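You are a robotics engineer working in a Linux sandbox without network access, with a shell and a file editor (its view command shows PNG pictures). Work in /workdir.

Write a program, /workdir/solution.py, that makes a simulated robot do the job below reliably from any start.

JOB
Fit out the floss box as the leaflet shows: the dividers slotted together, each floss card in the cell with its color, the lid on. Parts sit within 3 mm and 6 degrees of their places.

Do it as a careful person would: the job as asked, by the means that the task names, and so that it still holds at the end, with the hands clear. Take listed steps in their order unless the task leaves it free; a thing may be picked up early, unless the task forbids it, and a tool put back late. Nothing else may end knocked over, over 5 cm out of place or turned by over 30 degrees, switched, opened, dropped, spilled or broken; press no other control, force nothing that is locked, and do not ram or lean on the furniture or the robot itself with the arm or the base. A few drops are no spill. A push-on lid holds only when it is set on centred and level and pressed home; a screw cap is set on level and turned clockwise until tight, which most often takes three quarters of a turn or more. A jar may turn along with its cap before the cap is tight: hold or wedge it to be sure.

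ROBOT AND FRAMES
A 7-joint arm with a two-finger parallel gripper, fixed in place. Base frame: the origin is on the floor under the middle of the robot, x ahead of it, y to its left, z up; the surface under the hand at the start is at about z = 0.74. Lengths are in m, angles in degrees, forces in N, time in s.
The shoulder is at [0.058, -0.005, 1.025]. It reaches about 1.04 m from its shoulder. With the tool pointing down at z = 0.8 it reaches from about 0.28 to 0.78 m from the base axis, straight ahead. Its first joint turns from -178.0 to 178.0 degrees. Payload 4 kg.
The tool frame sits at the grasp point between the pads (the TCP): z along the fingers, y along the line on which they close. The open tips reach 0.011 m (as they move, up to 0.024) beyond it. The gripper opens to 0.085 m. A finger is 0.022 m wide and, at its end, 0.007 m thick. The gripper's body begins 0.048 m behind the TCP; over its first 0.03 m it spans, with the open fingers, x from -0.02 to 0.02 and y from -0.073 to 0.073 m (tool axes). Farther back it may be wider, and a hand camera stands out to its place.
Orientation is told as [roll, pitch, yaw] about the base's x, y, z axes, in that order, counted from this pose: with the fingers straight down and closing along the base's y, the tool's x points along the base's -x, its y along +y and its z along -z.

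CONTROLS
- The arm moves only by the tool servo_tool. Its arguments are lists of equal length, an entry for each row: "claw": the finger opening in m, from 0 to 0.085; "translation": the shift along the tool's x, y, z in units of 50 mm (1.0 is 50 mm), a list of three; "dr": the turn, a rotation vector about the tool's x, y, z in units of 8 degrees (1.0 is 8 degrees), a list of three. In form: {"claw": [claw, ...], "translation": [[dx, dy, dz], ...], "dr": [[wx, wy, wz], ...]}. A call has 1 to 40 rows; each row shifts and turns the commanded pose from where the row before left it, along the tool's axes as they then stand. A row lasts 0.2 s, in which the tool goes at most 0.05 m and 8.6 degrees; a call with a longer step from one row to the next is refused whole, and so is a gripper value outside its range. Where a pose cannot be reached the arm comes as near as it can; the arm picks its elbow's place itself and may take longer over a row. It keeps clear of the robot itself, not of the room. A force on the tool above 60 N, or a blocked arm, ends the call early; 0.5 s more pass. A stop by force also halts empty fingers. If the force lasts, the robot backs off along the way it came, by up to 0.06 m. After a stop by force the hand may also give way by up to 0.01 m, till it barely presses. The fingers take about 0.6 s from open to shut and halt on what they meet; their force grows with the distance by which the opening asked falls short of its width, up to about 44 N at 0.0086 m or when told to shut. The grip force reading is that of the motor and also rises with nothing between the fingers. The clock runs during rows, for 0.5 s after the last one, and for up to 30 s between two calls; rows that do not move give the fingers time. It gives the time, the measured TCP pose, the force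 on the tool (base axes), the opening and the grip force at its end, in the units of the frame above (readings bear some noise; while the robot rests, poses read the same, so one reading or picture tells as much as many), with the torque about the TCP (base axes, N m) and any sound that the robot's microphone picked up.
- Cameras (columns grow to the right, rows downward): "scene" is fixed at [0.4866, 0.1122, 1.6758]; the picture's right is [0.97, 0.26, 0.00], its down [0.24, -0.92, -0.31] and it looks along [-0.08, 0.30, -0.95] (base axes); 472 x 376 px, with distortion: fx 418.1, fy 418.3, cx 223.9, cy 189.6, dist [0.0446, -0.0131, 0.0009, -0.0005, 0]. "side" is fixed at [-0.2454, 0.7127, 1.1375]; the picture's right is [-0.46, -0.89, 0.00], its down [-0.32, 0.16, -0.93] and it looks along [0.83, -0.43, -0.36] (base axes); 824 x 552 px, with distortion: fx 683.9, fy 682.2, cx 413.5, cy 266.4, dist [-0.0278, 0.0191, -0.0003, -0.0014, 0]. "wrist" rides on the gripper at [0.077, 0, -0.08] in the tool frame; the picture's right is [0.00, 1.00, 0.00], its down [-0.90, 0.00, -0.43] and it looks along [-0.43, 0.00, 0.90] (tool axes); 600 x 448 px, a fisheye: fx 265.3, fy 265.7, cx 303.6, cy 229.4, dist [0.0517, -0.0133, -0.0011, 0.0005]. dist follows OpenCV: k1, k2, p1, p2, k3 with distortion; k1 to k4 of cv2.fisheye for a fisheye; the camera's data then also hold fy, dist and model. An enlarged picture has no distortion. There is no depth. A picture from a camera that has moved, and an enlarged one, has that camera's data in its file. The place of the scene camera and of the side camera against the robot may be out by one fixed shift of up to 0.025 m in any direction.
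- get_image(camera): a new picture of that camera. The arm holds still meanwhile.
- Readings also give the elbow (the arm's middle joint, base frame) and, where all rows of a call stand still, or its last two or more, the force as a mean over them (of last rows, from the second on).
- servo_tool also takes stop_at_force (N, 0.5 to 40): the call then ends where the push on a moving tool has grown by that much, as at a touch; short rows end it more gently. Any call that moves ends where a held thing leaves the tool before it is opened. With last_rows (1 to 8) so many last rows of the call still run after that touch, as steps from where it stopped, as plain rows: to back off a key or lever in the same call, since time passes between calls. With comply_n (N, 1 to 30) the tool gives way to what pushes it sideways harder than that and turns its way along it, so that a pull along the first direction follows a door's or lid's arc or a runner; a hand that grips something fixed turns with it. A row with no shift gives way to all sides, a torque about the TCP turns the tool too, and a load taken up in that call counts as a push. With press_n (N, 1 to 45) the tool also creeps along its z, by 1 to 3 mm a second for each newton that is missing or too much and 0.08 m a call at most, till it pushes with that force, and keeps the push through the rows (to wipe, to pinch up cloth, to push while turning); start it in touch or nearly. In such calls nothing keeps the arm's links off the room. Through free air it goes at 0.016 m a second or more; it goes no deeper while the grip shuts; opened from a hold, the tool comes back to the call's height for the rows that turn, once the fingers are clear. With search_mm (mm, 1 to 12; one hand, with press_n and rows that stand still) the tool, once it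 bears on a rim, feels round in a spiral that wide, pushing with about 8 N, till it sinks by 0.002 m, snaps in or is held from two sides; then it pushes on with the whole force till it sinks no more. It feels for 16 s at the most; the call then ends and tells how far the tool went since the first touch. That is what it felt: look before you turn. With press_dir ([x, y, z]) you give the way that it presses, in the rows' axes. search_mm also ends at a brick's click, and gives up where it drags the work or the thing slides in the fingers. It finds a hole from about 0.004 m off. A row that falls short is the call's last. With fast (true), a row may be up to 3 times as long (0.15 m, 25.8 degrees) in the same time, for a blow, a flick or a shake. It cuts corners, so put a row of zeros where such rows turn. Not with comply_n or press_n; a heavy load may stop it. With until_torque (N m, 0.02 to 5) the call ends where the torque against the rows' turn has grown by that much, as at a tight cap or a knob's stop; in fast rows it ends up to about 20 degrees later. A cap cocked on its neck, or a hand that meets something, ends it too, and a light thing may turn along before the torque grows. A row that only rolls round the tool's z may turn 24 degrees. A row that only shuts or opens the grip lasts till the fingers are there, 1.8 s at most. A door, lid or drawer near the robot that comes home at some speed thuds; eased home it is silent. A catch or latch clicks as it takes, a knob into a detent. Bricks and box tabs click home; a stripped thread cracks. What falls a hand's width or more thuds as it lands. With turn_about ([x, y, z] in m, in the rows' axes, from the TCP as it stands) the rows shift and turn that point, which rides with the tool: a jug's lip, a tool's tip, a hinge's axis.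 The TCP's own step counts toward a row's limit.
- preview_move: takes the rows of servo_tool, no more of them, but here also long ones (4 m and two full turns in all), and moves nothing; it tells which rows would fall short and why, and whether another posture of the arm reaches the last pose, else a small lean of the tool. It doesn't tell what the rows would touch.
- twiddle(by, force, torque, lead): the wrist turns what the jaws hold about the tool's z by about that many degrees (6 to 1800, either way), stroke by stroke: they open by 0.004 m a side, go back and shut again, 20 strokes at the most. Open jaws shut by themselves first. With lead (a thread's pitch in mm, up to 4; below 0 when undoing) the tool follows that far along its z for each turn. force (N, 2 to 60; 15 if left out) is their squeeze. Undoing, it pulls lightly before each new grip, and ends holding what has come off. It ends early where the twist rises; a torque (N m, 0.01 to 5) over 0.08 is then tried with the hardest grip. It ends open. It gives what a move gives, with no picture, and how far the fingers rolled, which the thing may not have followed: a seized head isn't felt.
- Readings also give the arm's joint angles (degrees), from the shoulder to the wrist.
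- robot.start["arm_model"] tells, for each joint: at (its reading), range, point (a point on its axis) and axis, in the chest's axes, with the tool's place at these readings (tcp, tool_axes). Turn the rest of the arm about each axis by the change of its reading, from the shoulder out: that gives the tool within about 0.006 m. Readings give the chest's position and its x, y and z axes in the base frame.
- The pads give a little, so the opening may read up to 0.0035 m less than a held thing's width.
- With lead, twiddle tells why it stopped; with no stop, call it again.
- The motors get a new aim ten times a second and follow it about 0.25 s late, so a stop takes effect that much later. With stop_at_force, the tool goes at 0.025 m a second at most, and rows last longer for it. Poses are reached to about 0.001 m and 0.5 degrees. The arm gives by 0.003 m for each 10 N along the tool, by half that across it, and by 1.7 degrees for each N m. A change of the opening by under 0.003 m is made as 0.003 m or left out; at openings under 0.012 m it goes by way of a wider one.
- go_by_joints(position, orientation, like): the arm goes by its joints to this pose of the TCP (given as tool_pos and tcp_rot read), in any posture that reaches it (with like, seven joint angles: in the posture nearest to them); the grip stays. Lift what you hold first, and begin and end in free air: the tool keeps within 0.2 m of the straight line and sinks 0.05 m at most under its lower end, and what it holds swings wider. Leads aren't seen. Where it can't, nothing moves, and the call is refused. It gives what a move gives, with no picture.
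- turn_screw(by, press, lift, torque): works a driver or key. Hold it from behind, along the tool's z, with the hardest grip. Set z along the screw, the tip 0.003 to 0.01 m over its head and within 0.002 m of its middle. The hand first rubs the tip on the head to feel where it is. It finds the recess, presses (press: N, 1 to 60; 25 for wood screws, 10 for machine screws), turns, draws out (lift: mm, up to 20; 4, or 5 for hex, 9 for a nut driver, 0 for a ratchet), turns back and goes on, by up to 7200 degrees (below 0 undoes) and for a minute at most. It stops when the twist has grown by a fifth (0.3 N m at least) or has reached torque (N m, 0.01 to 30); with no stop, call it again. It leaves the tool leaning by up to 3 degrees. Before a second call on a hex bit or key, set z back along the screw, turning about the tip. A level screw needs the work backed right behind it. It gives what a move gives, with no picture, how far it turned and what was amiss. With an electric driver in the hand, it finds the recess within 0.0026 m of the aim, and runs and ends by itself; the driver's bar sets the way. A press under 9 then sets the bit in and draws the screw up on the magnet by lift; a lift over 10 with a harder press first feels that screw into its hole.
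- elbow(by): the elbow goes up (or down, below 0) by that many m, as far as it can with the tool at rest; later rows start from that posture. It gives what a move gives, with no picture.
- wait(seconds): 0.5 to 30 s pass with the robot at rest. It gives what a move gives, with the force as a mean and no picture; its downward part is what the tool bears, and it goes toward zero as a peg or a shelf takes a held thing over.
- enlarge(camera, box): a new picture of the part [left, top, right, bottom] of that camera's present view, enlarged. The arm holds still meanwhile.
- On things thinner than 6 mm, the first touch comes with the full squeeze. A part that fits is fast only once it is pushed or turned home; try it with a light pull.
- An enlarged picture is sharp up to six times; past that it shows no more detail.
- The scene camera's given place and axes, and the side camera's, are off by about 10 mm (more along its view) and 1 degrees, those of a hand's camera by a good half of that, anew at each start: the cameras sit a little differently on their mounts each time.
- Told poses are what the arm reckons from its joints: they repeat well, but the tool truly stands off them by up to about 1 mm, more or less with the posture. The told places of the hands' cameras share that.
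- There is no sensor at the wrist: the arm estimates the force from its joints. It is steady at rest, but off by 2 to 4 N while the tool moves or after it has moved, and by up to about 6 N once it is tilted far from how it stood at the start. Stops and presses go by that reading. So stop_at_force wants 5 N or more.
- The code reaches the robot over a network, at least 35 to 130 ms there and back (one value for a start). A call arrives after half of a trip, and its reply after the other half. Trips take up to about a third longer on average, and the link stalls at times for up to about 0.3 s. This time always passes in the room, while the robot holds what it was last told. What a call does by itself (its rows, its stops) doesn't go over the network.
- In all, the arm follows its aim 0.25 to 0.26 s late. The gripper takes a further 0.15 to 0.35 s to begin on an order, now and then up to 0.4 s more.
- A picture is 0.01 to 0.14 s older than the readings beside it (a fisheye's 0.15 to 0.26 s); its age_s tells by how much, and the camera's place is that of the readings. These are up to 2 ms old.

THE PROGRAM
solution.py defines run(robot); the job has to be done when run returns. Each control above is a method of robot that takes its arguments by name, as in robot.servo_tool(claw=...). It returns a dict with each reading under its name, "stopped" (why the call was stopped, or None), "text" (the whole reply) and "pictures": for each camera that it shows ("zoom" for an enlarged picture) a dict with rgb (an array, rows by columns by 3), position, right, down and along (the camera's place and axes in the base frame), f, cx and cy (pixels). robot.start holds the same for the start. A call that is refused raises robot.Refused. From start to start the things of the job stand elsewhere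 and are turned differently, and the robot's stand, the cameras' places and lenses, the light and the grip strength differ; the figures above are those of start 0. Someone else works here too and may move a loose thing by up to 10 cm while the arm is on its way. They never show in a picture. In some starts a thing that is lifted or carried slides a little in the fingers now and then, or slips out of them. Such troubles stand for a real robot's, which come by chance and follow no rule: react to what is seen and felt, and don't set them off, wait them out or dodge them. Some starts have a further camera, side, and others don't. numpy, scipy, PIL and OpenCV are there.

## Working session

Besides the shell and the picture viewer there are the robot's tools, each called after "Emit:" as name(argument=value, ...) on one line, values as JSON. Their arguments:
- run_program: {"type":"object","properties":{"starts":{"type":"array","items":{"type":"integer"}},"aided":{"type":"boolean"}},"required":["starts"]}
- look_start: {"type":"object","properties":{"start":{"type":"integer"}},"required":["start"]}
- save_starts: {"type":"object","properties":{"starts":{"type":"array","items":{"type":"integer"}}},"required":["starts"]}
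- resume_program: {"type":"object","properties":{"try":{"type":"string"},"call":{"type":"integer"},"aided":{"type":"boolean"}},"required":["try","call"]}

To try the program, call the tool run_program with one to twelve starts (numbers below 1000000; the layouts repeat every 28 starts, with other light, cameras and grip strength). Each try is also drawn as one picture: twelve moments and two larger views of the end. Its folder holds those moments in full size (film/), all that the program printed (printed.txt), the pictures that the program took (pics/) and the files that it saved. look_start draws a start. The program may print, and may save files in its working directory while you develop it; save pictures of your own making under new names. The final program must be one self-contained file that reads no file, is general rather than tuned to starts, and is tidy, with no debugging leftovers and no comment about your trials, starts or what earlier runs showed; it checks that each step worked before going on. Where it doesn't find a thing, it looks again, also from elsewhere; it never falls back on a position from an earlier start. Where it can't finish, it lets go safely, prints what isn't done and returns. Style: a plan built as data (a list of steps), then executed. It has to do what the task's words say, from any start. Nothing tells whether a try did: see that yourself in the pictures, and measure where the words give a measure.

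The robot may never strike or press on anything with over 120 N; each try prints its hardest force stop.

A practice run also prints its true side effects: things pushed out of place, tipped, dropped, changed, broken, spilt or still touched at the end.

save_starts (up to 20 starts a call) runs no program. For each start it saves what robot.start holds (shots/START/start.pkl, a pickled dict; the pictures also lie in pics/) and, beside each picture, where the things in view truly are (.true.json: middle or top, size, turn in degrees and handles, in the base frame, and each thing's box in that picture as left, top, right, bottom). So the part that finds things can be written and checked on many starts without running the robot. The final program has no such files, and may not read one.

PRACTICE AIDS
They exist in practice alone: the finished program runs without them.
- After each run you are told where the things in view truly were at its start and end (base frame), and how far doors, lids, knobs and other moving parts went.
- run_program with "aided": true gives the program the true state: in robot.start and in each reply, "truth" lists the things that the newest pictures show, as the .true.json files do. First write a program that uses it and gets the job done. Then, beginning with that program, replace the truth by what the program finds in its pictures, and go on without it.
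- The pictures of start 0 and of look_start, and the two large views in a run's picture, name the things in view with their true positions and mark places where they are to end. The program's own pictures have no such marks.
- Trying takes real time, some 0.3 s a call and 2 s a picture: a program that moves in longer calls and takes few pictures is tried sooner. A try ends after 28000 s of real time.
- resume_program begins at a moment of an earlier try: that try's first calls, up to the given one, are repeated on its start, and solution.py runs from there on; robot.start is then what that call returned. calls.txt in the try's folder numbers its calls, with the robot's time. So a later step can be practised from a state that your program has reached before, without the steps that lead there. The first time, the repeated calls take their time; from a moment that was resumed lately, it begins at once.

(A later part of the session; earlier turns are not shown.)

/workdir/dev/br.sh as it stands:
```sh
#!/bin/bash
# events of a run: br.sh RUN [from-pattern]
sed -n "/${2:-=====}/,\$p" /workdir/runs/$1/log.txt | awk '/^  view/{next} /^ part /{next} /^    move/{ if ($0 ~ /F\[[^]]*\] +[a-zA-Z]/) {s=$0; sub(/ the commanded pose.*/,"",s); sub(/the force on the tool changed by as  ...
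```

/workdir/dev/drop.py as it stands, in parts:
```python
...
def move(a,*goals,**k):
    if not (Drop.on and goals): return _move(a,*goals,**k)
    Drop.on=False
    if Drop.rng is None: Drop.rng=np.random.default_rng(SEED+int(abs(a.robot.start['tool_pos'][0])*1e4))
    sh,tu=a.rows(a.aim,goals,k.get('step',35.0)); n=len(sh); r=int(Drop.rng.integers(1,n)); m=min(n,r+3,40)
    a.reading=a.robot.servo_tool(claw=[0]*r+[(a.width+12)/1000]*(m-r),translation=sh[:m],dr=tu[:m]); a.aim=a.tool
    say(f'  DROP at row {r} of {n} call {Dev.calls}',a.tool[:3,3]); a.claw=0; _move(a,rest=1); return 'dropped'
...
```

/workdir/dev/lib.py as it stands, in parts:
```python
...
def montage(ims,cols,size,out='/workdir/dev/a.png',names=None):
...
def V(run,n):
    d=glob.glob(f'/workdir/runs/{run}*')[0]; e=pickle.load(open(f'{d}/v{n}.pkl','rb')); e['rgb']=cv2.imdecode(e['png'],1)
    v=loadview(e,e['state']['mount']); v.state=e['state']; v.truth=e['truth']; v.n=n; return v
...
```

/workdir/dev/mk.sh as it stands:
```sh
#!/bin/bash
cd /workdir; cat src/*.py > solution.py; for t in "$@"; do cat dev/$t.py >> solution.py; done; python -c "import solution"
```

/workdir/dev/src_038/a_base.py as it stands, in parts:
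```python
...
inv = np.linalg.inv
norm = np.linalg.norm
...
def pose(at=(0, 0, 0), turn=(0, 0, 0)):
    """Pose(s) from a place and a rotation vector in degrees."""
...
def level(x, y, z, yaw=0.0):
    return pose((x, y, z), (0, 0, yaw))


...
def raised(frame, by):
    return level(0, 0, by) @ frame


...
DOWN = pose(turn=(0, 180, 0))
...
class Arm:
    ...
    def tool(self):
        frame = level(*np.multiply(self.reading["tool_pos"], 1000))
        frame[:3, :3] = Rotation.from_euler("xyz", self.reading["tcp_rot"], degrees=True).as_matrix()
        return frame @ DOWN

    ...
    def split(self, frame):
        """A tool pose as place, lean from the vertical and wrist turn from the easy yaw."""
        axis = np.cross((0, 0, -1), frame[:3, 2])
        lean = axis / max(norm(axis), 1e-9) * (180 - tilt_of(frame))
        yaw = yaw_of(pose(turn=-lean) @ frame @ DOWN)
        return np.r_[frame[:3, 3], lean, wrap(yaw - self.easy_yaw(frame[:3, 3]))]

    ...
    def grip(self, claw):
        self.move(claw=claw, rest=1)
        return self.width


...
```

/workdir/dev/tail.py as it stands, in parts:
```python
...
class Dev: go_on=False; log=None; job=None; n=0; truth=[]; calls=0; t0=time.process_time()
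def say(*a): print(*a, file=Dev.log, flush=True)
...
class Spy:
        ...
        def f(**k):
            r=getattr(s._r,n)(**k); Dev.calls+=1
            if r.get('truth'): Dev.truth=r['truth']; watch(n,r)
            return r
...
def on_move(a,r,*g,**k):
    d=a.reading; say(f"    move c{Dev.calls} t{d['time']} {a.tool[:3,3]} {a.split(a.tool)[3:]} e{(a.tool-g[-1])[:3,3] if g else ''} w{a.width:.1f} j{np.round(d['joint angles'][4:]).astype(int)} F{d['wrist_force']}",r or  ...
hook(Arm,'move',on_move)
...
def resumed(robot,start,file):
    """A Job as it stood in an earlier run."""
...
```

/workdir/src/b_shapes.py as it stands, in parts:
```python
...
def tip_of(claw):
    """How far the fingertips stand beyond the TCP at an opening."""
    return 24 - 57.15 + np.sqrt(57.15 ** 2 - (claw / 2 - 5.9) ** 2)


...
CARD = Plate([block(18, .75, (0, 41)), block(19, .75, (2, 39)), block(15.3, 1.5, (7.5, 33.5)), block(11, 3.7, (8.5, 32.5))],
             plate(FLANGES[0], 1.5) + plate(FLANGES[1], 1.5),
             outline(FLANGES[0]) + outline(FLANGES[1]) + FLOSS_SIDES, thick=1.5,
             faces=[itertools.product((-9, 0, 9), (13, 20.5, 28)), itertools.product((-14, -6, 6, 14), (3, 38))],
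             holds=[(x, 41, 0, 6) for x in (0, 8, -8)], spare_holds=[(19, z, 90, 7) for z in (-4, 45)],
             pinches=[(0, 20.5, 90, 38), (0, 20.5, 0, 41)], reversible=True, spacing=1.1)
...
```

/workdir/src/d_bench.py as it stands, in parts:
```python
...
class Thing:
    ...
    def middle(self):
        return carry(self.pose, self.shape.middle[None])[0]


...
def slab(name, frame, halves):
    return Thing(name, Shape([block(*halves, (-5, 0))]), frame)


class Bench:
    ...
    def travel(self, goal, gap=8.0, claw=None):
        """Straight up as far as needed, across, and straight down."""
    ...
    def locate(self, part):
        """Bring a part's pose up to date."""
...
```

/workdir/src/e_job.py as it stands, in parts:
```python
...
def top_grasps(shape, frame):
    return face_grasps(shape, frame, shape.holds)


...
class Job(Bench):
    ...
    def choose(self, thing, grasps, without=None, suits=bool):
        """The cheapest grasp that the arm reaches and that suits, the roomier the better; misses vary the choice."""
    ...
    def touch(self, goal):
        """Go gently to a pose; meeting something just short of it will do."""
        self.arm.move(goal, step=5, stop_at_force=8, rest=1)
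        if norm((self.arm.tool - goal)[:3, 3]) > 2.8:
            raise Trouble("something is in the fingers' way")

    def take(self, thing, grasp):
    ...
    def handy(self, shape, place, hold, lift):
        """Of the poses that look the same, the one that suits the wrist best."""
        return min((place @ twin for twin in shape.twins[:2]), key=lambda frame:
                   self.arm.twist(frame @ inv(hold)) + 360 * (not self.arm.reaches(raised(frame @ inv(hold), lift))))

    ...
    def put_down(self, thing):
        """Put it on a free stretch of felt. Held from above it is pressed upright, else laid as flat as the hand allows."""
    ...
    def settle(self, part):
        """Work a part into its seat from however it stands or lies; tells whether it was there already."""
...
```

View /workdir/dev/a.png

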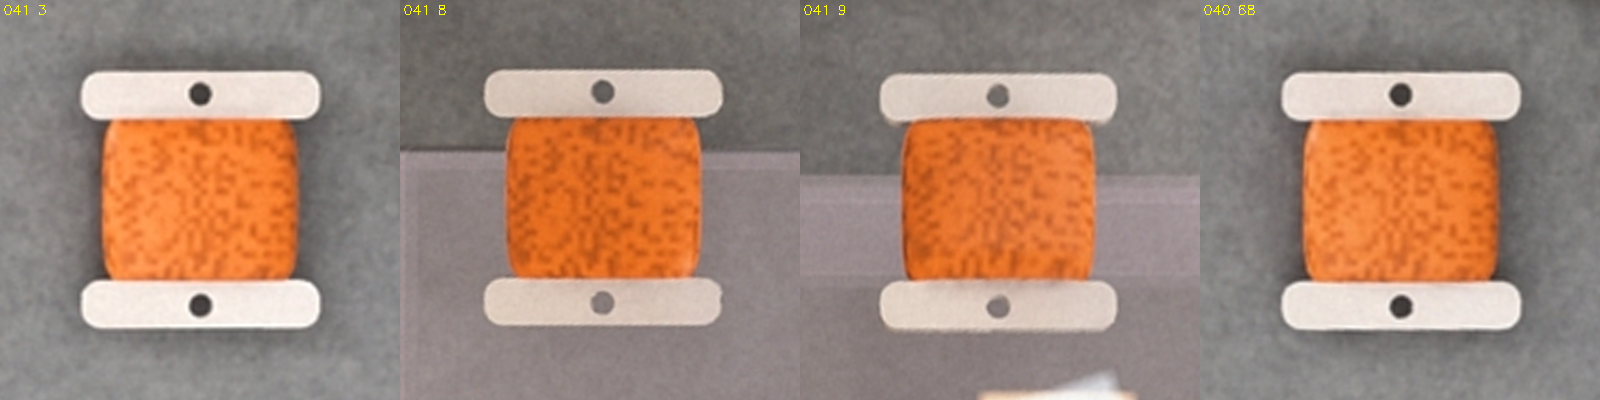

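```bash
cd /workdir; grep -B14 -A6 "TILT c74" runs/041_start0/log.txt | cut -c1-190; grep -A8 "TILT c46" runs/041_start0/log.txt | cut -c1-190
```

```text
  view 14 call 64
  refit yellow card v[14] q0.94 True [277.2 451.5 749.8] y-115.7 t0.1 d[-0.2  0.1  0. ][ 0.1 -0.  -0.1] ERR[ 0.1 -0.5  0.3] ty-26.0 tt0
 take yellow card w1.5 lean 0 cost 0 claw 16 scoop False
    move c65 t373.4 [277.3 451.1 831.1] [0.  0.1 0.  0.1] e[ 0.2 -0.4  0.5] w16.3 j[ 14  49 -11] F[-0.9, -0.7, 1.0]  
    move c66 t375.2 [276.9 451.5 808.1] [0.  0.1 0.  0. ] e[-0.2 -0.  -0.5] w16.3 j[ 14  46 -12] F[-0.2, -1.3, 1.4]  
    move c67 t376.3 [277.  451.5 808.3] [-0.  0.  0.  0.] e w1.5 j[ 14  46 -12] F[0.0, -1.3, 1.6]  
    move c68 t380.1 [555.9 472.  853.9] [-0.2 -0.2 -0.   2.2] e[ 0.1  0.4 -0.1] w1.5 j[10 81 -1] F[-3.2, -0.4, 1.7]  
  view 15 call 69
  refit box v[15] q0.73 True [533.1 448.2 748.2] y-44.2 t0.0 d[ 0.1 -0.1  0. ][0. 0. 0.] ERR[-0.9  0.2 -0.3] ty-44.0 tt0
  view 16 call 70
  refit yellow card v[16] q0.80 True [556.2 472.  795. ] y-134.0 t0.4 d[-0.2 -0.1 -0.2][ 0.1 -0.1  0. ] ERR[-0.9  0.1 -0.5] ty-44.0 tt0
    move c71 t381.6 [555.8 471.9 853.8] [0.3 0.  0.  2.2] e[ 0.1  0.8 -0.3] w1.5 j[10 80 -1] F[-2.8, -0.6, 0.7]  
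    move c72 t384.6 [555.9 471.5 812.7] [0.3 0.  0.  2.3] e[ 0.2  0.4 -1. ] w1.5 j[10 75 -1] F[-0.3, -0.8, 2.2]  
    move c73 t385.9 [556.  471.5 810.5] [0.3 0.  0.  2.3] e[ 0.3  0.4 -0.2] w1.5 j[10 74 -1] F[-1.3, -0.9, 1.8]  
  TILT c74 servo_tool ora -3.0/171
    move c74 t387.6 [556.  471.4 810.3] [0.3 0.  0.  2.3] e w7.7 j[10 74 -1] F[-1.5, -1.0, 1.7]  
    move c75 t389.1 [556.  471.4 810.3] [0.3 0.  0.  2.3] e w3.6 j[10 74 -1] F[-1.2, -1.0, 1.8]  
    move c76 t390.7 [556.  471.7 818.2] [0.3 0.  0.  2.3] e[ 0.1  0.4 -0.4] w3.6 j[10 75 -1] F[-0.7, -1.2, 1.8]  
    move c77 t391.7 [555.5 471.3 828.4] [0.3 0.  0.  2.2] e[-0.4 -0.   0.3] w3.6 j[10 77 -1] F[0.1, -1.7, 0.4]  
    move c78 t393.7 [545.6 476.  855.3] [-0.1 -0.1 -0.   1.4] e[-0.6  0.1  0.2] w85.2 j[10 80 -2] F[-0.8, 0.1, 2.6]  
  view 17 call 79
  TILT c46 servo_tool ora -0.2/180
    move c46 t346.1 [540.  478.7 811.8] [ 13.9 -13.4   0.    0.7] e w7.1 j[ 25  36 -16] F[-1.4, -1.6, 2.7]  
    move c47 t347.7 [539.9 478.5 812.5] [ 13.9 -13.4   0.    0.7] e w2.7 j[ 25  36 -16] F[-1.9, -1.2, 2.4]  
    move c48 t349.3 [537.8 476.8 819.9] [ 13.9 -13.4   0.    0.7] e[-0.   0.5  0.7] w2.7 j[ 24  36 -16] F[-2.5, -1.8, 0.6]  
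    move c49 t350.2 [538.3 476.4 831. ] [ 13.9 -13.4   0.    0.8] e[0.5 0.1 0.7] w2.7 j[ 24  38 -16] F[-1.4, 0.5, -0.1]  
    move c50 t352.0 [535.1 487.5 855.3] [0.3 0.2 0.  0.1] e[ 0.7 -0.1  0.2] w85.2 j[10 80 -4] F[-0.4, 1.2, 0.2]  
  view 12 call 51
  refit box v[12] q0.77 True [533.2 448.3 748.2] y-44.2 t0.0 d[-0.5 -0.1  0. ][-0.  0. -0.] ERR[-0.8  0.3 -0.3] ty-44.0 tt0
  read red card v12 True q0.79 [-0.   0.2  0. ] [0. 0. 0.] ERR[-0.7 -0.5 -0.3] ty-44.0 tt0
```

```bash
cd /workdir; cat > dev/x8.py <<'E'
def run(robot):
    j=resumed(robot,0,'024_start0/s146.pkl'); a=j.arm
    red,ora=[[p for p in j.parts if p.name==n+' card'][0] for n in ('red','orange')]
    def tr(p):
        t=min((x for x in Dev.truth if x['name']=='floss card'),key=lambda x:norm(np.multiply(x['centre'],1000)-p.middle)); return t['tilt']
    ora.seat=level(-17,32.5,0,90); j.settle(ora); out={}
    try:
      for k in range(54):
        d,mode=list(itertools.product((3.3,2.5,1.7),('7','3.2','4.6')))[k%9]
        if tr(red)>0 or k==0: j.settle(red)
        if tr(ora)>0 or k%9==0 or again: j.locate(ora)
        again=False
        g=j.choose(ora,top_grasps(CARD,ora.pose))
        if not g: j.settle(ora); j.locate(ora); g=j.choose(ora,top_grasps(CARD,ora.pose))
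        j.take(ora,g)
        seat=j.handy(CARD,j.box.pose@ora.seat,j.hold,0); T=seat@inv(j.hold); u=j.box.pose[:3,0]
        gap=(seat[:3,3]-red.pose[:3,3])@u
        T=pose(u*(15.8-gap))@T; T[2,3]=j.box.pose[2,3]+41-d+24
        j.move(raised(T,3),step=4,rest=1); a.move(T,step=1,stop_at_force=7,rest=2)
        j.held=None; dz=a.tool[2,3]-T[2,3]; gd=j.hold[2,3]
        w1=a.grip(float(mode)); r1,o1=tr(red),tr(ora); w2=a.grip(3.2) if mode=='7' else w1
        a.move(a.aim@pose((0,0,-8)),step=2,rest=0); ora.pose=T@j.hold; ora.pose[2,3]=seat[2,3]; again=w2<2
        out.setdefault((d,mode),[]).append(f'd{d-dz:.1f} h{gd:.0f} w{w1:.1f},{w2:.1f} R{r1} o{o1}/{tr(ora)} |')
    except Exception: say(traceback.format_exc())
    for h in out: say('res',h,*out[h])
E
dev/mk.sh tail x8
```

```text
(no output)
```

Emit:
resume_program(try="024_start0", call=146, aided=true)

```text
start 0: the program ran to its end; ended at 921 s after 353 calls; force stops 0; side effects: none; picture: runs/042_start0/film.png
truly, at the start (base frame, m): floss box middle [0.47, 0.414, 0.758], turned -45.0 degrees; comb strip middle [0.619, 0.145, 0.762], turned 45.0 degrees; comb strip middle [0.649, 0.115, 0.762], turned 45.0 degrees; tab divider middle [0.499, 0.265, 0.769], turned -45.0 degrees; tab divider middle [0.529, 0.235, 0.769], turned -45.0 degrees; tab divider middle [0.558, 0.205, 0.769], turned -45.0 degrees; tab divider middle [0.588, 0.176, 0.769], turned -45.0 degrees; floss card middle [0.337, 0.604, 0.77], turned -45.0 degrees; floss card middle [0.237, 0.569, 0.77], turned -45.0 degrees; floss card middle [0.402, 0.538, 0.77], turned -45.0 degrees; floss card middle [0.272, 0.669, 0.77], turned -45.0 degrees; floss card middle [0.302, 0.504, 0.77], turned -45.0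 degrees; floss card middle [0.27, 0.536, 0.77], turned -45.0 degrees; floss card middle [0.369, 0.571, 0.77], turned -45.0 degrees; floss card middle [0.335, 0.471, 0.77], turned -45.0 degrees; floss card middle [0.304, 0.636, 0.77], turned -45.0 degrees
truly, at the end (base frame, m): floss box middle [0.534, 0.448, 0.758], turned -44.0 degrees; comb strip middle [0.541, 0.454, 0.76], turned -44.0 degrees; comb strip middle [0.526, 0.441, 0.76], turned -45.0 degrees; tab divider middle [0.515, 0.466, 0.767], turned -49.0 degrees; tab divider middle [0.527, 0.453, 0.767], turned -46.0 degrees; tab divider middle [0.54, 0.442, 0.767], turned -46.0 degrees; tab divider middle [0.552, 0.43, 0.767], turned -46.0 degrees; floss card middle [0.532, 0.495, 0.769], turned -44.0 degrees; floss card middle [0.548, 0.477, 0.776], turned -46.0 degrees; floss card middle [0.402, 0.538, 0.77], turned -45.0 degrees; floss card middle [0.272, 0.669, 0.77], turned -45.0 degrees; floss card middle [0.302, 0.504, 0.77], turned -45.0 degrees; floss card middle [0.27, 0.536, 0.77], turned -45.0 degrees; floss card middle [0.369, 0.571, 0.77], turned -45.0 degrees; floss card middle [0.335, 0.471, 0.77], turned -45.0 degrees; floss card middle [0.304, 0.636, 0.77], turned -45.0 degrees
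```

```bash
cd /workdir; grep "^res\|TROUBLE\|Error" runs/042_start0/log.txt | cut -c1-300
```

```text
TROUBLE something is in the fingers' way
TROUBLE there is no room to take the orange card
TROUBLE there is no room to take the orange card
TROUBLE there is no room to take the orange card
TROUBLE there is no room to take the orange card
TROUBLE there is no room to take the orange card
TROUBLE there is no room to take the orange card
TROUBLE there is no room to take the orange card
TROUBLE there is no room to take the orange card
TROUBLE there is no room to take the orange card
TROUBLE there is no room to take the orange card
TROUBLE there is no room to take the orange card
TROUBLE there is no room to take the orange card
TROUBLE there is no room to take the orange card
TROUBLE there is no room to take the orange card
TROUBLE there is no room to take the orange card
TROUBLE there is no room to take the orange card
TROUBLE there is no room to take the orange card
TROUBLE there is no room to take the orange card
TROUBLE there is no room to take the orange card
TROUBLE there is no room to take the orange card
TROUBLE there is no room to take the orange card
res (3.3, '7') d3.1 h59 w6.8,3.6 R0 o1/0 |
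res (3.3, '3.2') d3.1 h62 w1.5,1.5 R0 o0/0 |
res (3.3, '4.6') d3.1 h59 w1.5,1.5 R6 o1/1 |
```

```bash
cd /workdir; grep -v "^  view" runs/042_start0/log.txt | cut -c1-175 | sed -n 22,110p
```

```text
 settled orange card False [0.3 0. ]
    move c18 t271.3 [521.6 499.6 855.1] [-0.1 -0.2 -0.  -1.7] e[-0.  0.  0.] w84.8 j[18 80 -8] F[-2.8, -0.7, 0.5]  
  refit box v[5] q0.78 True [533.1 448.  748.2] y-44.2 t0.0 d[ 0.2 -0.   0. ][-0. -0.  0.] ERR[-0.9  0.  -0.3] ty-44.0 tt0
  read orange card v5 True q0.86 [-0.  -0.3  0. ] [ 0.  0. -0.] ERR[-0.3 -0.  -0.3] ty-44.0 tt0
  read red card v5 True q0.91 [-0.   0.2  0. ] [ 0.  0. -0.] ERR[-0.9 -0.8 -0.3] ty-44.0 tt0
 settled red card True [0.2 0. ]
    move c20 t272.8 [534.2 487.1 854.8] [-0.1 -0.2 -0.  -0.2] e[ 0.3 -0.5 -0.3] w84.8 j[18 80 -7] F[-1.7, -0.9, 1.3]  
  refit box v[6] q0.75 True [533.  448.2 748.2] y-44.2 t0.0 d[-0.2  0.1  0. ][-0.   0.  -0.1] ERR[-1.   0.2 -0.3] ty-44.0 tt0
  read red card v6 True q0.81 [-0.   0.3  0. ] [0. 0. 0.] ERR[-0.8 -0.6 -0.3] ty-44.0 tt0
  read orange card v6 True q0.93 [-0.  -0.3  0. ] [0. 0. 0.] ERR[-0.3  0.2 -0.3] ty-44.0 tt0
 take orange card w1.5 lean 0 cost 14 claw 6.5 scoop False
    move c22 t274.9 [543.3 482.9 828.5] [-0.1  0.1  0.   0.4] e[-0.4 -0.3 -0.5] w6.0 j[18 78 -6] F[0.2, -1.6, 1.1]  
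    move c23 t276.7 [543.1 483.2 807.1] [-0.1  0.1  0.   0.4] e[-0.6  0.   0.1] w6.0 j[18 76 -6] F[-0.5, -2.4, 1.7]  
    move c24 t277.9 [543.1 483.2 807.2] [-0.1  0.1  0.   0.4] e w1.5 j[18 76 -6] F[-0.4, -2.7, 1.9]  
    move c25 t279.1 [542.6 484.1 812.4] [-0.1  0.1  0.   0.3] e[ 0.1 -0.3 -0.5] w1.5 j[18 76 -6] F[-1.4, -0.5, -0.6]  
    move c26 t280.6 [542.7 484.1 810.1] [-0.1  0.1  0.   0.3] e[ 0.2 -0.3  0.2] w1.5 j[18 76 -6] F[-0.2, -1.0, 0.8]  
    move c27 t282.0 [542.8 484.1 810.2] [-0.1  0.1  0.   0.3] e w6.8 j[18 76 -6] F[-0.2, -0.9, 0.8]  
    move c28 t283.5 [542.8 484.1 810.2] [-0.1  0.1  0.   0.3] e w3.6 j[18 76 -6] F[-0.1, -1.0, 0.8]  
    move c29 t284.8 [543.3 484.1 817.5] [-0.1  0.1  0.   0.4] e[ 0.7 -0.1 -0.5] w3.6 j[18 77 -6] F[-0.6, -2.1, 0.7]  
 take orange card w1.5 lean 0 cost 47 claw 6.5 scoop False
    move c30 t286.5 [542.7 484.6 831.6] [-0.1  0.1  0.   0.3] e[ 0.2  0.2 -0.4] w5.6 j[18 79 -6] F[-0.7, -0.3, 1.5]  
    move c31 t288.3 [542.7 483.9 809.9] [-0.1  0.1  0.   0.4] e[ 0.2 -0.5 -0.1] w5.6 j[18 76 -6] F[0.6, -1.5, 2.3]  
    move c32 t289.2 [542.7 484.  810. ] [-0.1  0.1  0.   0.3] e w1.5 j[18 76 -6] F[0.4, -1.4, 2.4]  
    move c33 t290.2 [542.7 484.3 813. ] [-0.1  0.1  0.   0.3] e[ 0.2 -0.1  0.1] w1.5 j[18 76 -6] F[-0.3, -3.7, 0.3]  
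    move c34 t292.0 [542.7 484.3 810.1] [-0.1  0.1  0.   0.3] e[ 0.2 -0.1  0.2] w1.5 j[18 76 -6] F[-0.3, -2.5, 2.0]  
    move c35 t293.2 [542.6 484.3 810.2] [-0.1  0.1  0.   0.3] e w1.5 j[18 76 -6] F[-0.3, -2.6, 2.1]  
    move c36 t294.6 [542.9 484.3 817.9] [-0.1  0.1  0.   0.4] e[ 0.3 -0.  -0.1] w1.5 j[20 77 -7] F[-0.5, -0.8, -0.1]  
    move c37 t295.6 [542.5 484.1 828. ] [-0.1  0.1  0.   0.4] e[-0.1 -0.2  0. ] w1.5 j[20 78 -7] F[0.3, 0.2, 2.2]  
  TILT c38 servo_tool red -2.3/6
    move c38 t296.8 [534.1 487.6 855.7] [ 0.1 -0.1  0.  -0.3] e[ 0.2 -0.2  0.6] w85.2 j[19 80 -7] F[0.0, -0.2, -0.2]  
  refit box v[7] q0.76 True [533.1 448.4 748.2] y-44.1 t0.0 d[-0.1  0.2 -0. ][ 0.  -0.   0.1] ERR[-0.9  0.4 -0.3] ty-44.0 tt0
  read red card v7 False q0.21 [0.  0.3 0. ] [ 0.  0. -0.] ERR[ 0.2 -1.4 -0.3] ty-44.0 tt6
  read orange card v7 False q0.34 [0.  1.5 0. ] [  0.   0. 180.] ERR[ 11.5 -12.4  -0.3] ty-44.0 tt6
    move c40 t299.3 [469.7 529.7 916.8] [-15.8 -19.6  -0.   -7.6] e[-0.3  0.  -0.1] w85.2 j[ 32  92 -22] F[0.2, -1.1, 1.0]  
    move c42 t302.0 [466.6 423.2 908.8] [ 21.1 -21.1   0.   -1.2] e[ 0.1  0.5 -0.3] w85.2 j[ 30  19 -28] F[-1.5, -1.4, 1.9]  
    move c44 t304.7 [574.4 426.1 924.9] [19.3 16.1  0.   5.8] e[-0.1  0.4 -0.9] w85.2 j[10 89  7] F[-1.3, -0.6, 0.5]  
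  refit box v[8, 9, 10] q0.68 True [533.3 447.9 748.2] y-44.3 t0.0 d[ 0.5 -0.3  0. ][-0.   0.  -0.1] ERR[-0.7 -0.1 -0.3] ty-44.0 tt0
 search orange card 7 v10 at [542.5 484.6] 0.91 0.25/0.60* 0.26/0.48 0.24/0.53 0.20/0.62 [523.7 500.4 810.3] y47.4 t144.8 ERR[ 1.3 -1.7  2.6] ty-44.0 tt26
    move c46 t319.4 [515.  492.9 936.7] [-3.1 -3.7 -0.  -2.3] e[ 0.3 -0.1 -0.1] w85.2 j[ 26  91 -11] F[-2.6, 1.1, 0.9]  
    move c48 t322.1 [424.  472.4 892. ] [  5.2 -37.7   0.  -13.5] e[0.3 0.7 0.2] w85.2 j[ 59  41 -75] F[-2.8, -2.0, 1.5]  
    move c50 t325.7 [540.9 383.1 906.5] [34.5  4.8  0.  11.9] e[ 0.1 -0.  -0.2] w85.2 j[20 48  9] F[-2.0, 0.4, 1.5]  
  refit box v[11, 12, 13] q0.64 True [533.4 447.8 748.2] y-44.1 t0.0 d[0.1 0.1 0. ][-0.  -0.   0.1] ERR[-0.6 -0.2 -0.3] ty-44.0 tt0
 search orange card 7 v13 at [542.5 484.6] 0.93 0.42/0.21 0.41/0.21 0.40/0.21 0.36/0.27 [524.3 499.9 811.3] y43.6 t153.7 ERR[-0.2 -0.4  1.9] ty-44.0 tt26
    move c52 t340.8 [560.6 516.4 909.5] [-10.9 -26.6  -0.   -9.7] e[-0.3 -0.6 -0.1] w85.2 j[ 45  81 -32] F[-1.3, -2.4, 3.4]  
    move c54 t343.5 [562.7 424.4 902.6] [ 21.5 -26.2   0.   -0.8] e[-0.3 -0.1  0.7] w85.2 j[ 50  22 -42] F[-2.8, -1.3, 2.1]  
    move c56 t346.2 [653.2 401.4 917.7] [28.2  5.8  0.   8.3] e[ 0.3 -0.4 -0.6] w85.2 j[24 76  6] F[-1.8, -1.7, 0.0]  
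 search orange card 7 v16 at [652.5 484.6] 0.00 0.41/0.41 0.46/0.17 0.45/0.19 0.43/0.24 [544.1 481.4 746.2] y-134.1 t9.1 ERR[ 11.1 -13.1  -2.5] ty-44.0 tt6
    move c58 t359.4 [545.4 561.1 930.1] [  5.5 -12.2   0.   -2.3] e[ 0.1 -0.1 -0.1] w85.2 j[ 42  81 -15] F[-2.3, -2.5, 1.7]  
    move c60 t361.6 [479.7 562.9 892.4] [  6.4 -37.2   0.  -12.4] e[0.5 0.1 0.6] w85.2 j[ 64  54 -64] F[-0.3, -1.2, 1.2]  
    move c62 t365.3 [599.8 478.7 906.1] [34.2  6.3  0.  11.2] e[ 0.4  0.3 -0.6] w85.2 j[29 63  8] F[-1.1, -1.0, 1.9]  
 search orange card 7 v19 at [597.5 579.8] 0.63 0.44/0.39 0.42/0.37 0.41/0.39 0.41/0.37 [543.8 483.1 746.5] y-131.2 t9.5 ERR[ 10.7 -11.2  -2.3] ty-44.0 tt6
    move c64 t379.7 [402.6 604.8 914.7] [-10.2 -23.8  -0.   -8.1] e[-0.4 -0.6 -0.5] w85.2 j[ 53  95 -26] F[-2.4, -0.7, 2.1]  
    move c66 t382.5 [415.5 499.3 901.8] [ 27.4 -20.1   0.   -0.8] e[-0.  -0.3 -0.1] w85.2 j[ 68  23 -60] F[-2.7, 1.0, 2.4]  
    move c68 t385.3 [520.7 517.2 924.2] [19.6 16.5  0.   6.6] e[-0.5 -0.1  0.1] w85.2 j[35 90  1] F[-0.7, 0.9, 1.4]  
 search orange card 7 v22 at [487.5 579.8] 0.62 0.48/0.29 0.47/0.26 0.45/0.24 0.44/0.23 [542.3 483.5 748. ] y-134.3 t3.5 ERR[ 10.6 -12.5  -0.5] ty-44.0 tt6
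    move c70 t398.6 [411.1 498.7 938.3] [-5.7 -1.9 -0.  -2.2] e[-0.  -0.3  1. ] w85.2 j[ 46  93 -24] F[1.5, 0.9, -0.5]  
    move c72 t401.5 [315.9 457.2 892.1] [  9.7 -36.9   0.  -14.4] e[-0.4  0.4  0.3] w85.2 j[ 80  60 -95] F[-0.8, -1.8, 2.5]  
    move c74 t405.3 [444.3 383.2 906.4] [33.7  9.3  0.  12.7] e[ 0.6 -0.5 -0.3] w85.2 j[ 44  50 -10] F[-3.2, -1.3, 2.7]  
  refit box v[23, 24, 25] q0.66 True [533.3 447.8 748.2] y-43.9 t0.0 d[-0.  -0.1  0. ][-0.   0.   0.2] ERR[-0.7 -0.2 -0.3] ty-44.0 tt0
 search orange card 7 v25 at [432.5 484.6] 0.60 0.38/0.21 0.36/0.27 0.37/0.19 0.36/0.21 [543.7 483.2 748.5] y-134.7 t12.5 ERR[  9.6 -10.6  -0.5] ty-44.0 tt6
    move c76 t420.1 [425.3 445.3 917.2] [-19.6 -15.9  -0.   -7.8] e[ 0.2  0.2 -0.6] w85.2 j[ 55  95 -41] F[1.1, -1.3, 2.2]  
    move c78 t422.8 [415.9 337.6 916.4] [ 17.4 -19.3   0.   -1.2] e[-0.3 -0.5  0.9] w85.2 j[ 64  35 -59] F[-1.3, 1.5, 2.6]  
    move c80 t425.4 [524.6 336.6 926.5] [17.4 18.3  0.   6.1] e[-0.4 -0.  -0.3] w85.2 j[ 34  85 -10] F[0.7, -0.7, -0.3]  
  refit box v[26, 27, 28] q0.70 True [533.4 447.7 748.2] y-44.2 t0.0 d[ 0.1 -0.   0. ][-0.  -0.  -0.3] ERR[-0.6 -0.3 -0.3] ty-44.0 tt0
 search orange card 7 v28 at [487.5 389.3] 0.63 0.40/0.17 0.40/0.16 0.39/0.16 0.38/0.18 [541.5 484.2 747.5] y-135.1 t2.9 ERR[  9.5 -13.2  -1. ] ty-44.0 tt6
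    move c82 t438.6 [570.9 402.4 937.1] [-3.9 -3.5 -0.  -2.3] e[-0.5  0.3  0.3] w85.2 j[ 50  93 -22] F[-0.6, -0.5, 1.6]  
    move c84 t441.3 [478.9 395.7 892.1] [ -1.2 -38.2  -0.  -13.7] e[0.7 0.2 0.3] w85.2 j[ 81  62 -88] F[-1.5, -0.3, 3.7]  
    move c86 t444.9 [579.6 289.1 906.5] [34.9 -0.5  0.  12.4] e[-0.1 -0.3 -0.2] w85.2 j[45 54 -8] F[-0.8, -1.2, 2.4]  
  refit box v[29, 30, 31] q0.66 True [533.6 447.6 748.2] y-44.3 t0.0 d[0.2 0.  0. ][-0.  -0.  -0.1] ERR[-0.4 -0.4 -0.3] ty-44.0 tt0
 search orange card 7 v31 at [597.5 389.3] 0.51 0.45/0.22 0.36/0.30 0.39/0.15 0.32/0.30 [672.2 373.6 790.8] y-5.5 t126.4 ERR none near
 take orange card w1.5 lean 26 cost 0 claw 16 scoop False
    move c88 t460.1 [511.6 511.6 845.8] [-18.2 -19.   -0.   -0.2] e[-0.  -0.5 -1.1] w15.6 j[ 64  95 -23] F[-0.6, -0.4, 1.9]  
    move c89 t461.8 [518.4 504.5 827.2] [-18.2 -19.   -0.    0.5] e[-0.2 -0.9  0. ] w15.6 j[ 64  93 -24] F[-0.7, -2.2, 1.2]  
    move c90 t463.0 [518.4 504.6 827.2] [-18.2 -19.   -0.    0.5] e w1.5 j[ 64  93 -24] F[-0.7, -2.3, 1.2]  
  TILT c91 servo_tool d2 -0.7/1 d3 -0.7/0
    move c91 t465.6 [543.1 484.  813. ] [-0.3 -0.  -0.   0.4] e[0.  0.3 0.1] w1.5 j[ 53  84 -18] F[0.3, -2.2, 2.7]  
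  TILT c92 servo_tool ora -1.0/2
    move c92 t467.3 [543.2 484.  810.1] [-0.3 -0.  -0.   0.4] e[0.1 0.3 0.2] w1.5 j[ 53  84 -18] F[0.9, -1.2, 3.0]  
    move c93 t468.6 [543.2 484.  810.2] [-0.3 -0.  -0.   0.4] e w1.5 j[ 53  84 -18] F[1.0, -1.0, 3.2]  
    move c94 t470.0 [543.2 484.1 818.3] [-0.2 -0.1 -0.   0.4] e[0.1 0.2 0.3] w1.5 j[ 53  84 -17] F[0.4, 0.9, 0.4]  
    move c95 t471.0 [543.1 483.7 828. ] [-0.3 -0.  -0.   0.4] e[-0.  -0.2  0. ] w1.5 j[ 52  85 -17] F[-0.5, -1.1, -0.4]  
  TILT c96 servo_tool d1 -0.7/2
    move c96 t472.8 [522.7 498.7 855.5] [-0.2 -0.1 -0.  -1.6] e[ 0.4 -0.3  0.4] w85.2 j[ 51  88 -19] F[0.8, -0.9, 2.6]  
  refit box v[32] q0.76 True [533.  447.7 748.2] y-44.2 t0.0 d[-0.5 -0.3  0. ][-0.  -0.   0.1] ERR[-1.  -0.3 -0.3] ty-44.0 tt0
  read orange card v32 True q0.73 [ 0.  -6.7  0.3] [-21.5  -0.    0. ] ERR[ 11.9 -13.6  -1.5] ty-44.0 tt6
  read red card v32 True q0.78 [0.  0.4 0.1] [-5.7  0.  -1. ] ERR[-1.4 -0.6 -0.3] ty-44.0 tt6
 take red card w1.5 lean 6 cost 18 claw 6.5 scoop False
    move c98 t475.2 [525.  500.6 829.8] [-4.1 -4.  -0.  -2.4] e[-0.3 -0.2 -0.3] w6.0 j[ 55  87 -22] F[-1.0, -1.6, 2.2]  
  TILT c99 servo_tool red -2.3/4
```

```bash
cd /workdir; dev/br.sh 042_start0 "view 32 " | head -50 | cut -c1-170; ls runs/042_start0/*.pkl | wc -l; python - <<'E'
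exec(open('/workdir/dev/lib.py').read())
ims=[V('042',n).rgb for n in (9,32,33,34)]
n=max(int(f.split('/v')[-1][:-4]) for f in glob.glob('/workdir/runs/042_start0/v*.pkl'))
ims+=[V('042',k).rgb for k in (n-3,n-2,n-1,n)]
montage(ims,4,400,names=[9,32,33,34,n-3,n-2,n-1,n])
E
```

```text
 take red card w1.5 lean 6 cost 18 claw 6.5 scoop False
  TILT c99 servo_tool red -2.3/4
 move c99 t476.9 [527.7 500.3 817.3] [-4.1 -4.4 -0.  -2.3] e[0.9 1.1 9.1] w6.0 j[ 55  85 -22] F[-0.9, -0.9, 2.7] stopped in row 6: touch
TROUBLE something is in the fingers' way
  TILT c100 servo_tool red -2.3/0
  TILT c101 servo_tool red -2.3/3
 take red card w1.5 lean 2 cost 38 claw 6.5 scoop False
  TILT c105 servo_tool red -3.0/1
  TILT c106 servo_tool d1 -0.7/0 red -2.3/5
  TILT c108 servo_tool red -0.2/2
  TILT c109 servo_tool red -2.3/0
 move c120 t505.8 [530.6 496.4 809.6] [ 0.1 -0.1  0.  -1.1] e[0.6 0.1 2.6] w12.1 j[ 52  83 -19] F[-1.7, -1.1, 6.4] it fell short 
 move c122 t507.9 [530.8 494.2 808.3] [ 0.1 -0.1  0.  -1. ] e[-1.  -0.3 -2.5] w1.5 j[ 52  83 -19] F[-1.6, -1.5, 3.1] it fell short 
  TILT c124 servo_tool red -1.7/4
  TILT c125 servo_tool red -2.4/0
  TILT c130 servo_tool red -1.7/2
  TILT c131 servo_tool red -2.4/0
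  read orange card v35 False q0.02 [ 0.  -2.2  0. ] [1.5 0.  1. ] ERR[-1.   2.9 -7.3] ty-46.0 tt84
  read orange card v36 False q0.19 [ 0.  -2.2  0. ] [1.5 0.  1. ] ERR[-2.3  3.7 -7.3] ty-46.0 tt81
  read orange card v37 False q0.26 [ 0.  -2.2  0. ] [1.5 0.  1. ] ERR[-1.4  4.2 -7.3] ty-46.0 tt81
 search orange card 7 v40 at [546.6 481.2] 1.14 0.31/0.75* 0.30/0.75 0.22/0.67 0.35/0.20 [533.7 490.8 773.7] y45.4 t81.3 ERR[ 0.3 -0.3  0.8] ty-46.0 tt81
  read orange card v41 False q0.22 [-1.4 13.2 25.5] [81.3  0.7 -0.2] ERR[ 0.3 -0.3  0.8] ty-46.0 tt81
 search orange card 7 v44 at [548.3 476.7] 1.07 0.27/0.78* 0.27/0.78 0.22/0.78 0.21/0.77 [533.8 490.8 773.8] y45.1 t81.3 ERR[ 0.3 -0.4  0.9] ty-46.0 tt81
 push orange card call 161
TROUBLE there is no room to take the orange card
  read orange card v45 False q0.27 [-1.4 13.3 25.6] [81.3  0.5 -0.4] ERR[-0.2 -0.3  0.9] ty-46.0 tt81
 search orange card 7 v48 at [547.8 476.7] 1.15 0.32/0.75* [533.6 490.9 773.6] y45.3 t81.1 ERR[ 0.2 -0.2  0.7] ty-46.0 tt81
 push orange card call 171
TROUBLE there is no room to take the orange card
  read orange card v49 False q0.26 [-1.4 13.3 25.4] [81.1  0.6 -0.3] ERR[ 0.2 -0.1  0.7] ty-46.0 tt81
 search orange card 7 v52 at [548.2 476.9] 1.14 0.30/0.78* [533.9 490.8 773.2] y44.6 t81.7 ERR[ 0.6 -0.2  0.1] ty-46.0 tt81
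 push orange card call 181
TROUBLE there is no room to take the orange card
  read orange card v53 False q0.27 [-1.4 13.1 25. ] [81.7  2.  -0.9] ERR[ 0.2 -0.2  0.1] ty-46.0 tt81
 search orange card 7 v56 at [548.2 476.8] 1.23 0.35/0.77* [533.7 491.  773.7] y45.4 t80.8 ERR[ 0.2 -0.1  0.9] ty-46.0 tt81
 push orange card call 191
TROUBLE there is no room to take the orange card
  read orange card v57 False q0.25 [-1.3 13.  25.5] [80.8  0.3 -0.2] ERR[ 0.  -0.4  0.9] ty-46.0 tt81
 search orange card 7 v60 at [548.  476.6] 1.19 0.34/0.74* [533.6 490.8 773.3] y45.5 t80.9 ERR[ 0.1 -0.3  0.5] ty-46.0 tt81
 push orange card call 201
TROUBLE there is no room to take the orange card
  read orange card v61 False q0.26 [-1.3 13.2 25.1] [80.9  0.4 -0.2] ERR[ 0.2 -0.4  0.5] ty-46.0 tt81
 search orange card 7 v64 at [548.2 476.6] 1.16 0.33/0.73* [533.8 490.7 773.3] y45.3 t81.3 ERR[ 0.3 -0.5  0.3] ty-46.0 tt81
 push orange card call 211
TROUBLE there is no room to take the orange card
  read orange card v65 False q0.27 [-1.3 13.2 25.1] [81.3  0.3 -0.3] ERR[ 0.3 -0.3  0.3] ty-46.0 tt81
 search orange card 7 v68 at [548.3 476.7] 1.20 0.33/0.77* [533.7 490.7 773. ] y44.9 t81.7 ERR[ 0.3 -0.4 -0. ] ty-46.0 tt81
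 push orange card call 221
TROUBLE there is no room to take the orange card
  read orange card v69 False q0.27 [-1.4 13.1 24.8] [81.7  0.9 -0.6] ERR[ 0.4 -0.3 -0. ] ty-46.0 tt81
120
```

View /workdir/dev/a.png

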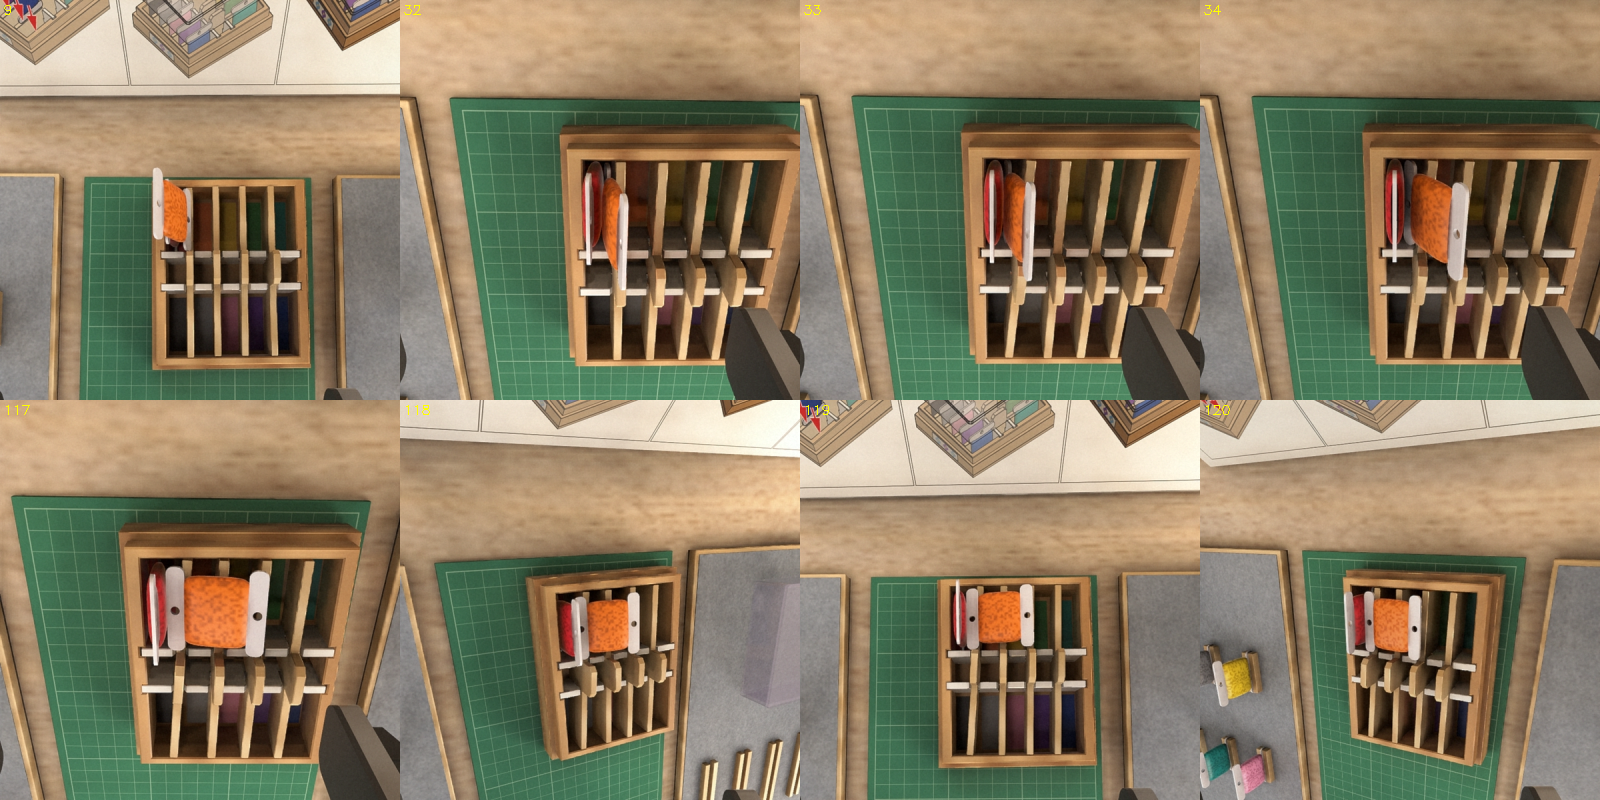

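```bash
cd /workdir; grep -H "left the tool" runs/*/log.txt runs/*/printed.txt 2>/dev/null | sed 's/runs\///; s/\/log.txt: *move//; s/j\[.*stopped//; s/: the held.*//' | cut -c1-150 | head -40; grep -l "left the tool" runs/*/calls.txt | wc -l; grep -h "left the tool" runs/*/calls.txt | head -3 | cut -c1-300
```

```text
008_start0 [0.35 0.42 0.99] [   0.    0. -135.] err [-0.2 -0.3  1.5] [ 0.2 -0.1  0. ] [0.1, -1.7, 1.7] 0.0 stopped in row 5
009_start0 [619. 145. 835.] [ 0.00e+00  1.00e-01 -1.35e+02] err [0.3 0.4 0. ] [0. 0. 0.] [-0.6, -0.6, -0.1] 0.0 36.1 12.5 stopped in row 3
009_start0 [369.  571.  853.2] [   0.     0.  -134.9] err [ 0.3 -0.5  0.6] [0.  0.1 0. ] [-0.3, 0.0, 0.3] 0.0 34.9 211.8 stopped in row 3
009_start1 [586.7 305.8 807.7] [ -0.1   0.  -45. ] err [ 0.2  0.1 16.2] [-0.1  0.1  0. ] [0.2, -2.6, -1.7] 0.0 34.4 78.9 stopped in row 3
010_start0 [649. 115. 827.] [-1.000e-01 -1.000e-01 -1.346e+02] err [-0.4  0.   0.4] [-0. -0.  0.] [-1.4, -1.8, -0.2] 0.0 35.4 94.9 stopped in row 4
010_start0 [499. 265. 829.] [ 0.000e+00 -1.000e-01 -1.351e+02] err [-0.5  0.4  1.1] [-0.1  0.1  0. ] [0.7, -0.8, 0.6] 0.0 35.3 108.0 stopped in row 6
010_start1 [661.  34. 829.] [-1.000e-01 -1.000e-01 -1.362e+02] err [-3.290e+01  1.091e+02 -1.000e-01] [-0.2  0.1  0. ] [-2.9, -1.4, -1.5] 0.0 33.6 67.
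010_start1 [692.   2. 827.] [ 0.000e+00 -1.000e-01 -1.359e+02] err [ 0.6 -0.1  1. ] [0.1 0.1 0. ] [-2.6, -0.3, -0.9] 0.0 33.7 265.4 stopped in row 5
010_start10 [570. 123. 829.] [ 1.00e-01 -0.00e+00 -1.35e+02] err [-0.2  0.   0.4] [0. 0. 0.] [-0.4, 0.7, -1.0] 0.0 31.2 166.1 stopped in row 4
010_start9 [514. 347. 829.] [  -0.   -0. -135.] err [ 24.4 -43.7  -0.2] [0.  0.  0.1] [-1.8, 0.6, 0.8] 0.0 29.7 137.6 stopped in row 6
019_start5 c45 t100.3 [601.5 224.7 832.8] [  0.2  -0.1   0.  -35.4] e[  68.3 -110.8   14.3] w0.0 F[0.3, 1.1, -0.1] stopped in row 17
031_start0 c261 t602.9 [531.8 495.6 813.1] [-0.1  0.1  0.  -1.1] e[-0.1  0.3  1.2] w0.0  in row 3
032_start0 c94 t155.0 [538.  255.6 842. ] [-0.2  0.2  0.  16.5] e[  62.1 -151.9   -6. ] w0.0  in row 4
038_start0 c66 t124.3 [451.1 431.6 834.2] [-0.1 -0.1 -0.  -2.7] e[-0.7  0.2  0.5] w0.0  in row 10
038_start1 c34 t78.0 [681.5  29.7 834.6] [ 0.2  0.4  0.  39.6] e[  93.9 -260.9   15.9] w0.0  in row 5
038_start1 c135 t319.5 [711.3 182.9 834.8] [-0.1 -0.1 -0.  40.3] e[  8.  -22.1  12.7] w0.0  in row 19
040_start0 c123 t490.1 [213.4 527.9 782.4] [ -2.7 -11.6  -0.  -89.3] e w0.0  in row 1
0
```

```bash
cd /workdir; cat > dev/x8.py <<'E'
def run(robot):
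    j=resumed(robot,0,'024_start0/s146.pkl'); a=j.arm
    for t in j.trays: t.shape=slab('tray',t.pose,t.shape.high[:2]+3).shape
    red,ora,yel=[[p for p in j.parts if p.name==n+' card'][0] for n in ('red','orange','yellow')]
    def tt(p): return min((x for x in Dev.truth if x['name']=='floss card'),key=lambda x:norm(np.multiply(x['centre'],1000)-p.middle))
    tr=lambda p: tt(p)['tilt']
    try:
        j.locate(yel); j.take(yel,j.choose(yel,top_grasps(CARD,yel.pose))); j.hold=j.hold@pose((0,0,41),(180,0,0)); j.put_down(yel)
        for direction,claw,h in ((90,34,0.9),(0,34,0.9),(90,34,-.3),(0,34,-.3)):
            j.locate(yel)
            T=min((level(*yel.middle[:2],yel.middle[2]+h,np.degrees(np.arctan2(*yel.pose[1::-1,0]))+direction+t)@DOWN@pose((0,0,-tip_of(24))) for t in (0,180)),key=a.twist)
            j.travel(raised(T,15),claw=claw); j.touch(T); z=a.tool[2,3]; f=a.reading['wrist_force']; w=a.grip(0); z2=a.tool[2,3]
            a.move(raised(T,15),step=3); say('res floss',direction,h,f'dz {z-T[2,3]:.1f} {z2-T[2,3]:.1f} w{w:.1f} {a.width:.1f}',f,tt(yel)['centre'],tr(yel))
            a.move(raised(T,1),step=3,stop_at_force=6); a.grip(36); a.move(raised(T,15),step=5); yel.astray=True
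    except Exception: say(traceback.format_exc())
    ora.seat=level(-17,32.5,0,90); j.settle(ora); out={}
    try:
      for k in range(24):
        d,mode=(3.3,2.7,2.1,1.5)[k%4],'7'
        if tr(red)>0 or k==0: j.settle(red)
        if tr(ora)>0 or k%4==0 or again: j.locate(ora)
        g=j.choose(ora,top_grasps(CARD,ora.pose))
        if not g: j.settle(ora); j.locate(ora); g=j.choose(ora,top_grasps(CARD,ora.pose))
        j.take(ora,g)
        seat=j.handy(CARD,j.box.pose@ora.seat,j.hold,0); T=seat@inv(j.hold); u=j.box.pose[:3,0]
        gap=(seat[:3,3]-red.pose[:3,3])@u
        T=pose(u*(16-gap))@T; T[2,3]=748.5+41-d+24
        j.move(raised(T,3),step=4,rest=1); a.move(T,step=1,stop_at_force=7,rest=2)
        j.held=None; dz=a.tool[2,3]-T[2,3]; gd=j.hold[2,3]
        w1=a.grip(7); r1,o1=tr(red),tr(ora); w2=a.grip(3.4)
        while w2<2: a.grip(7); w2=a.grip(3.8)
        a.move(a.aim@pose((0,0,-8)),step=2,rest=0); ora.pose=T@j.hold; ora.pose[2,3]=seat[2,3]; again=False
        out.setdefault((d,mode),[]).append(f'd{d-dz:.1f} h{gd:.0f} w{w1:.1f},{w2:.1f} R{r1} o{o1}/{tr(ora)} |')
    except Exception: say(traceback.format_exc())
    for h in out: say('res',h,*out[h])
E
dev/mk.sh tail x8
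```

```text
(no output)
```

Emit:
resume_program(try="024_start0", call=146, aided=true)

```text
start 0: the program ran to its end; ended at 934 s after 474 calls; force stops 0; side effects: none; picture: runs/043_start0/film.png
truly, at the start (base frame, m): floss box middle [0.47, 0.414, 0.758], turned -45.0 degrees; comb strip middle [0.619, 0.145, 0.762], turned 45.0 degrees; comb strip middle [0.649, 0.115, 0.762], turned 45.0 degrees; tab divider middle [0.499, 0.265, 0.769], turned -45.0 degrees; tab divider middle [0.529, 0.235, 0.769], turned -45.0 degrees; tab divider middle [0.558, 0.205, 0.769], turned -45.0 degrees; tab divider middle [0.588, 0.176, 0.769], turned -45.0 degrees; floss card middle [0.337, 0.604, 0.77], turned -45.0 degrees; floss card middle [0.237, 0.569, 0.77], turned -45.0 degrees; floss card middle [0.402, 0.538, 0.77], turned -45.0 degrees; floss card middle [0.272, 0.669, 0.77], turned -45.0 degrees; floss card middle [0.302, 0.504, 0.77], turned -45.0 degrees; floss card middle [0.27, 0.536, 0.77], turned -45.0 degrees; floss card middle [0.369, 0.571, 0.77], turned -45.0 degrees; floss card middle [0.335, 0.471, 0.77], turned -45.0 degrees; floss card middle [0.304, 0.636, 0.77], turned -45.0 degrees
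truly, at the end (base frame, m): floss box middle [0.533, 0.45, 0.758], turned -44.0 degrees; comb strip middle [0.54, 0.457, 0.76], turned -44.0 degrees; comb strip middle [0.526, 0.443, 0.76], turned -44.0 degrees; tab divider middle [0.515, 0.468, 0.767], turned -43.0 degrees; tab divider middle [0.527, 0.456, 0.767], turned -44.0 degrees; tab divider middle [0.54, 0.444, 0.767], turned -44.0 degrees; tab divider middle [0.552, 0.432, 0.767], turned -44.0 degrees; floss card middle [0.53, 0.495, 0.769], turned -43.0 degrees; floss card middle [0.541, 0.485, 0.769], turned -44.0 degrees; floss card middle [0.274, 0.457, 0.754], turned 11.0 degrees; floss card middle [0.272, 0.669, 0.77], turned -45.0 degrees; floss card middle [0.302, 0.504, 0.77], turned -45.0 degrees; floss card middle [0.27, 0.536, 0.77], turned -45.0 degrees; floss card middle [0.37, 0.571, 0.77], turned -45.0 degrees; floss card middle [0.335, 0.471, 0.77], turned -45.0 degrees; floss card middle [0.304, 0.636, 0.77], turned -45.0 degrees
```

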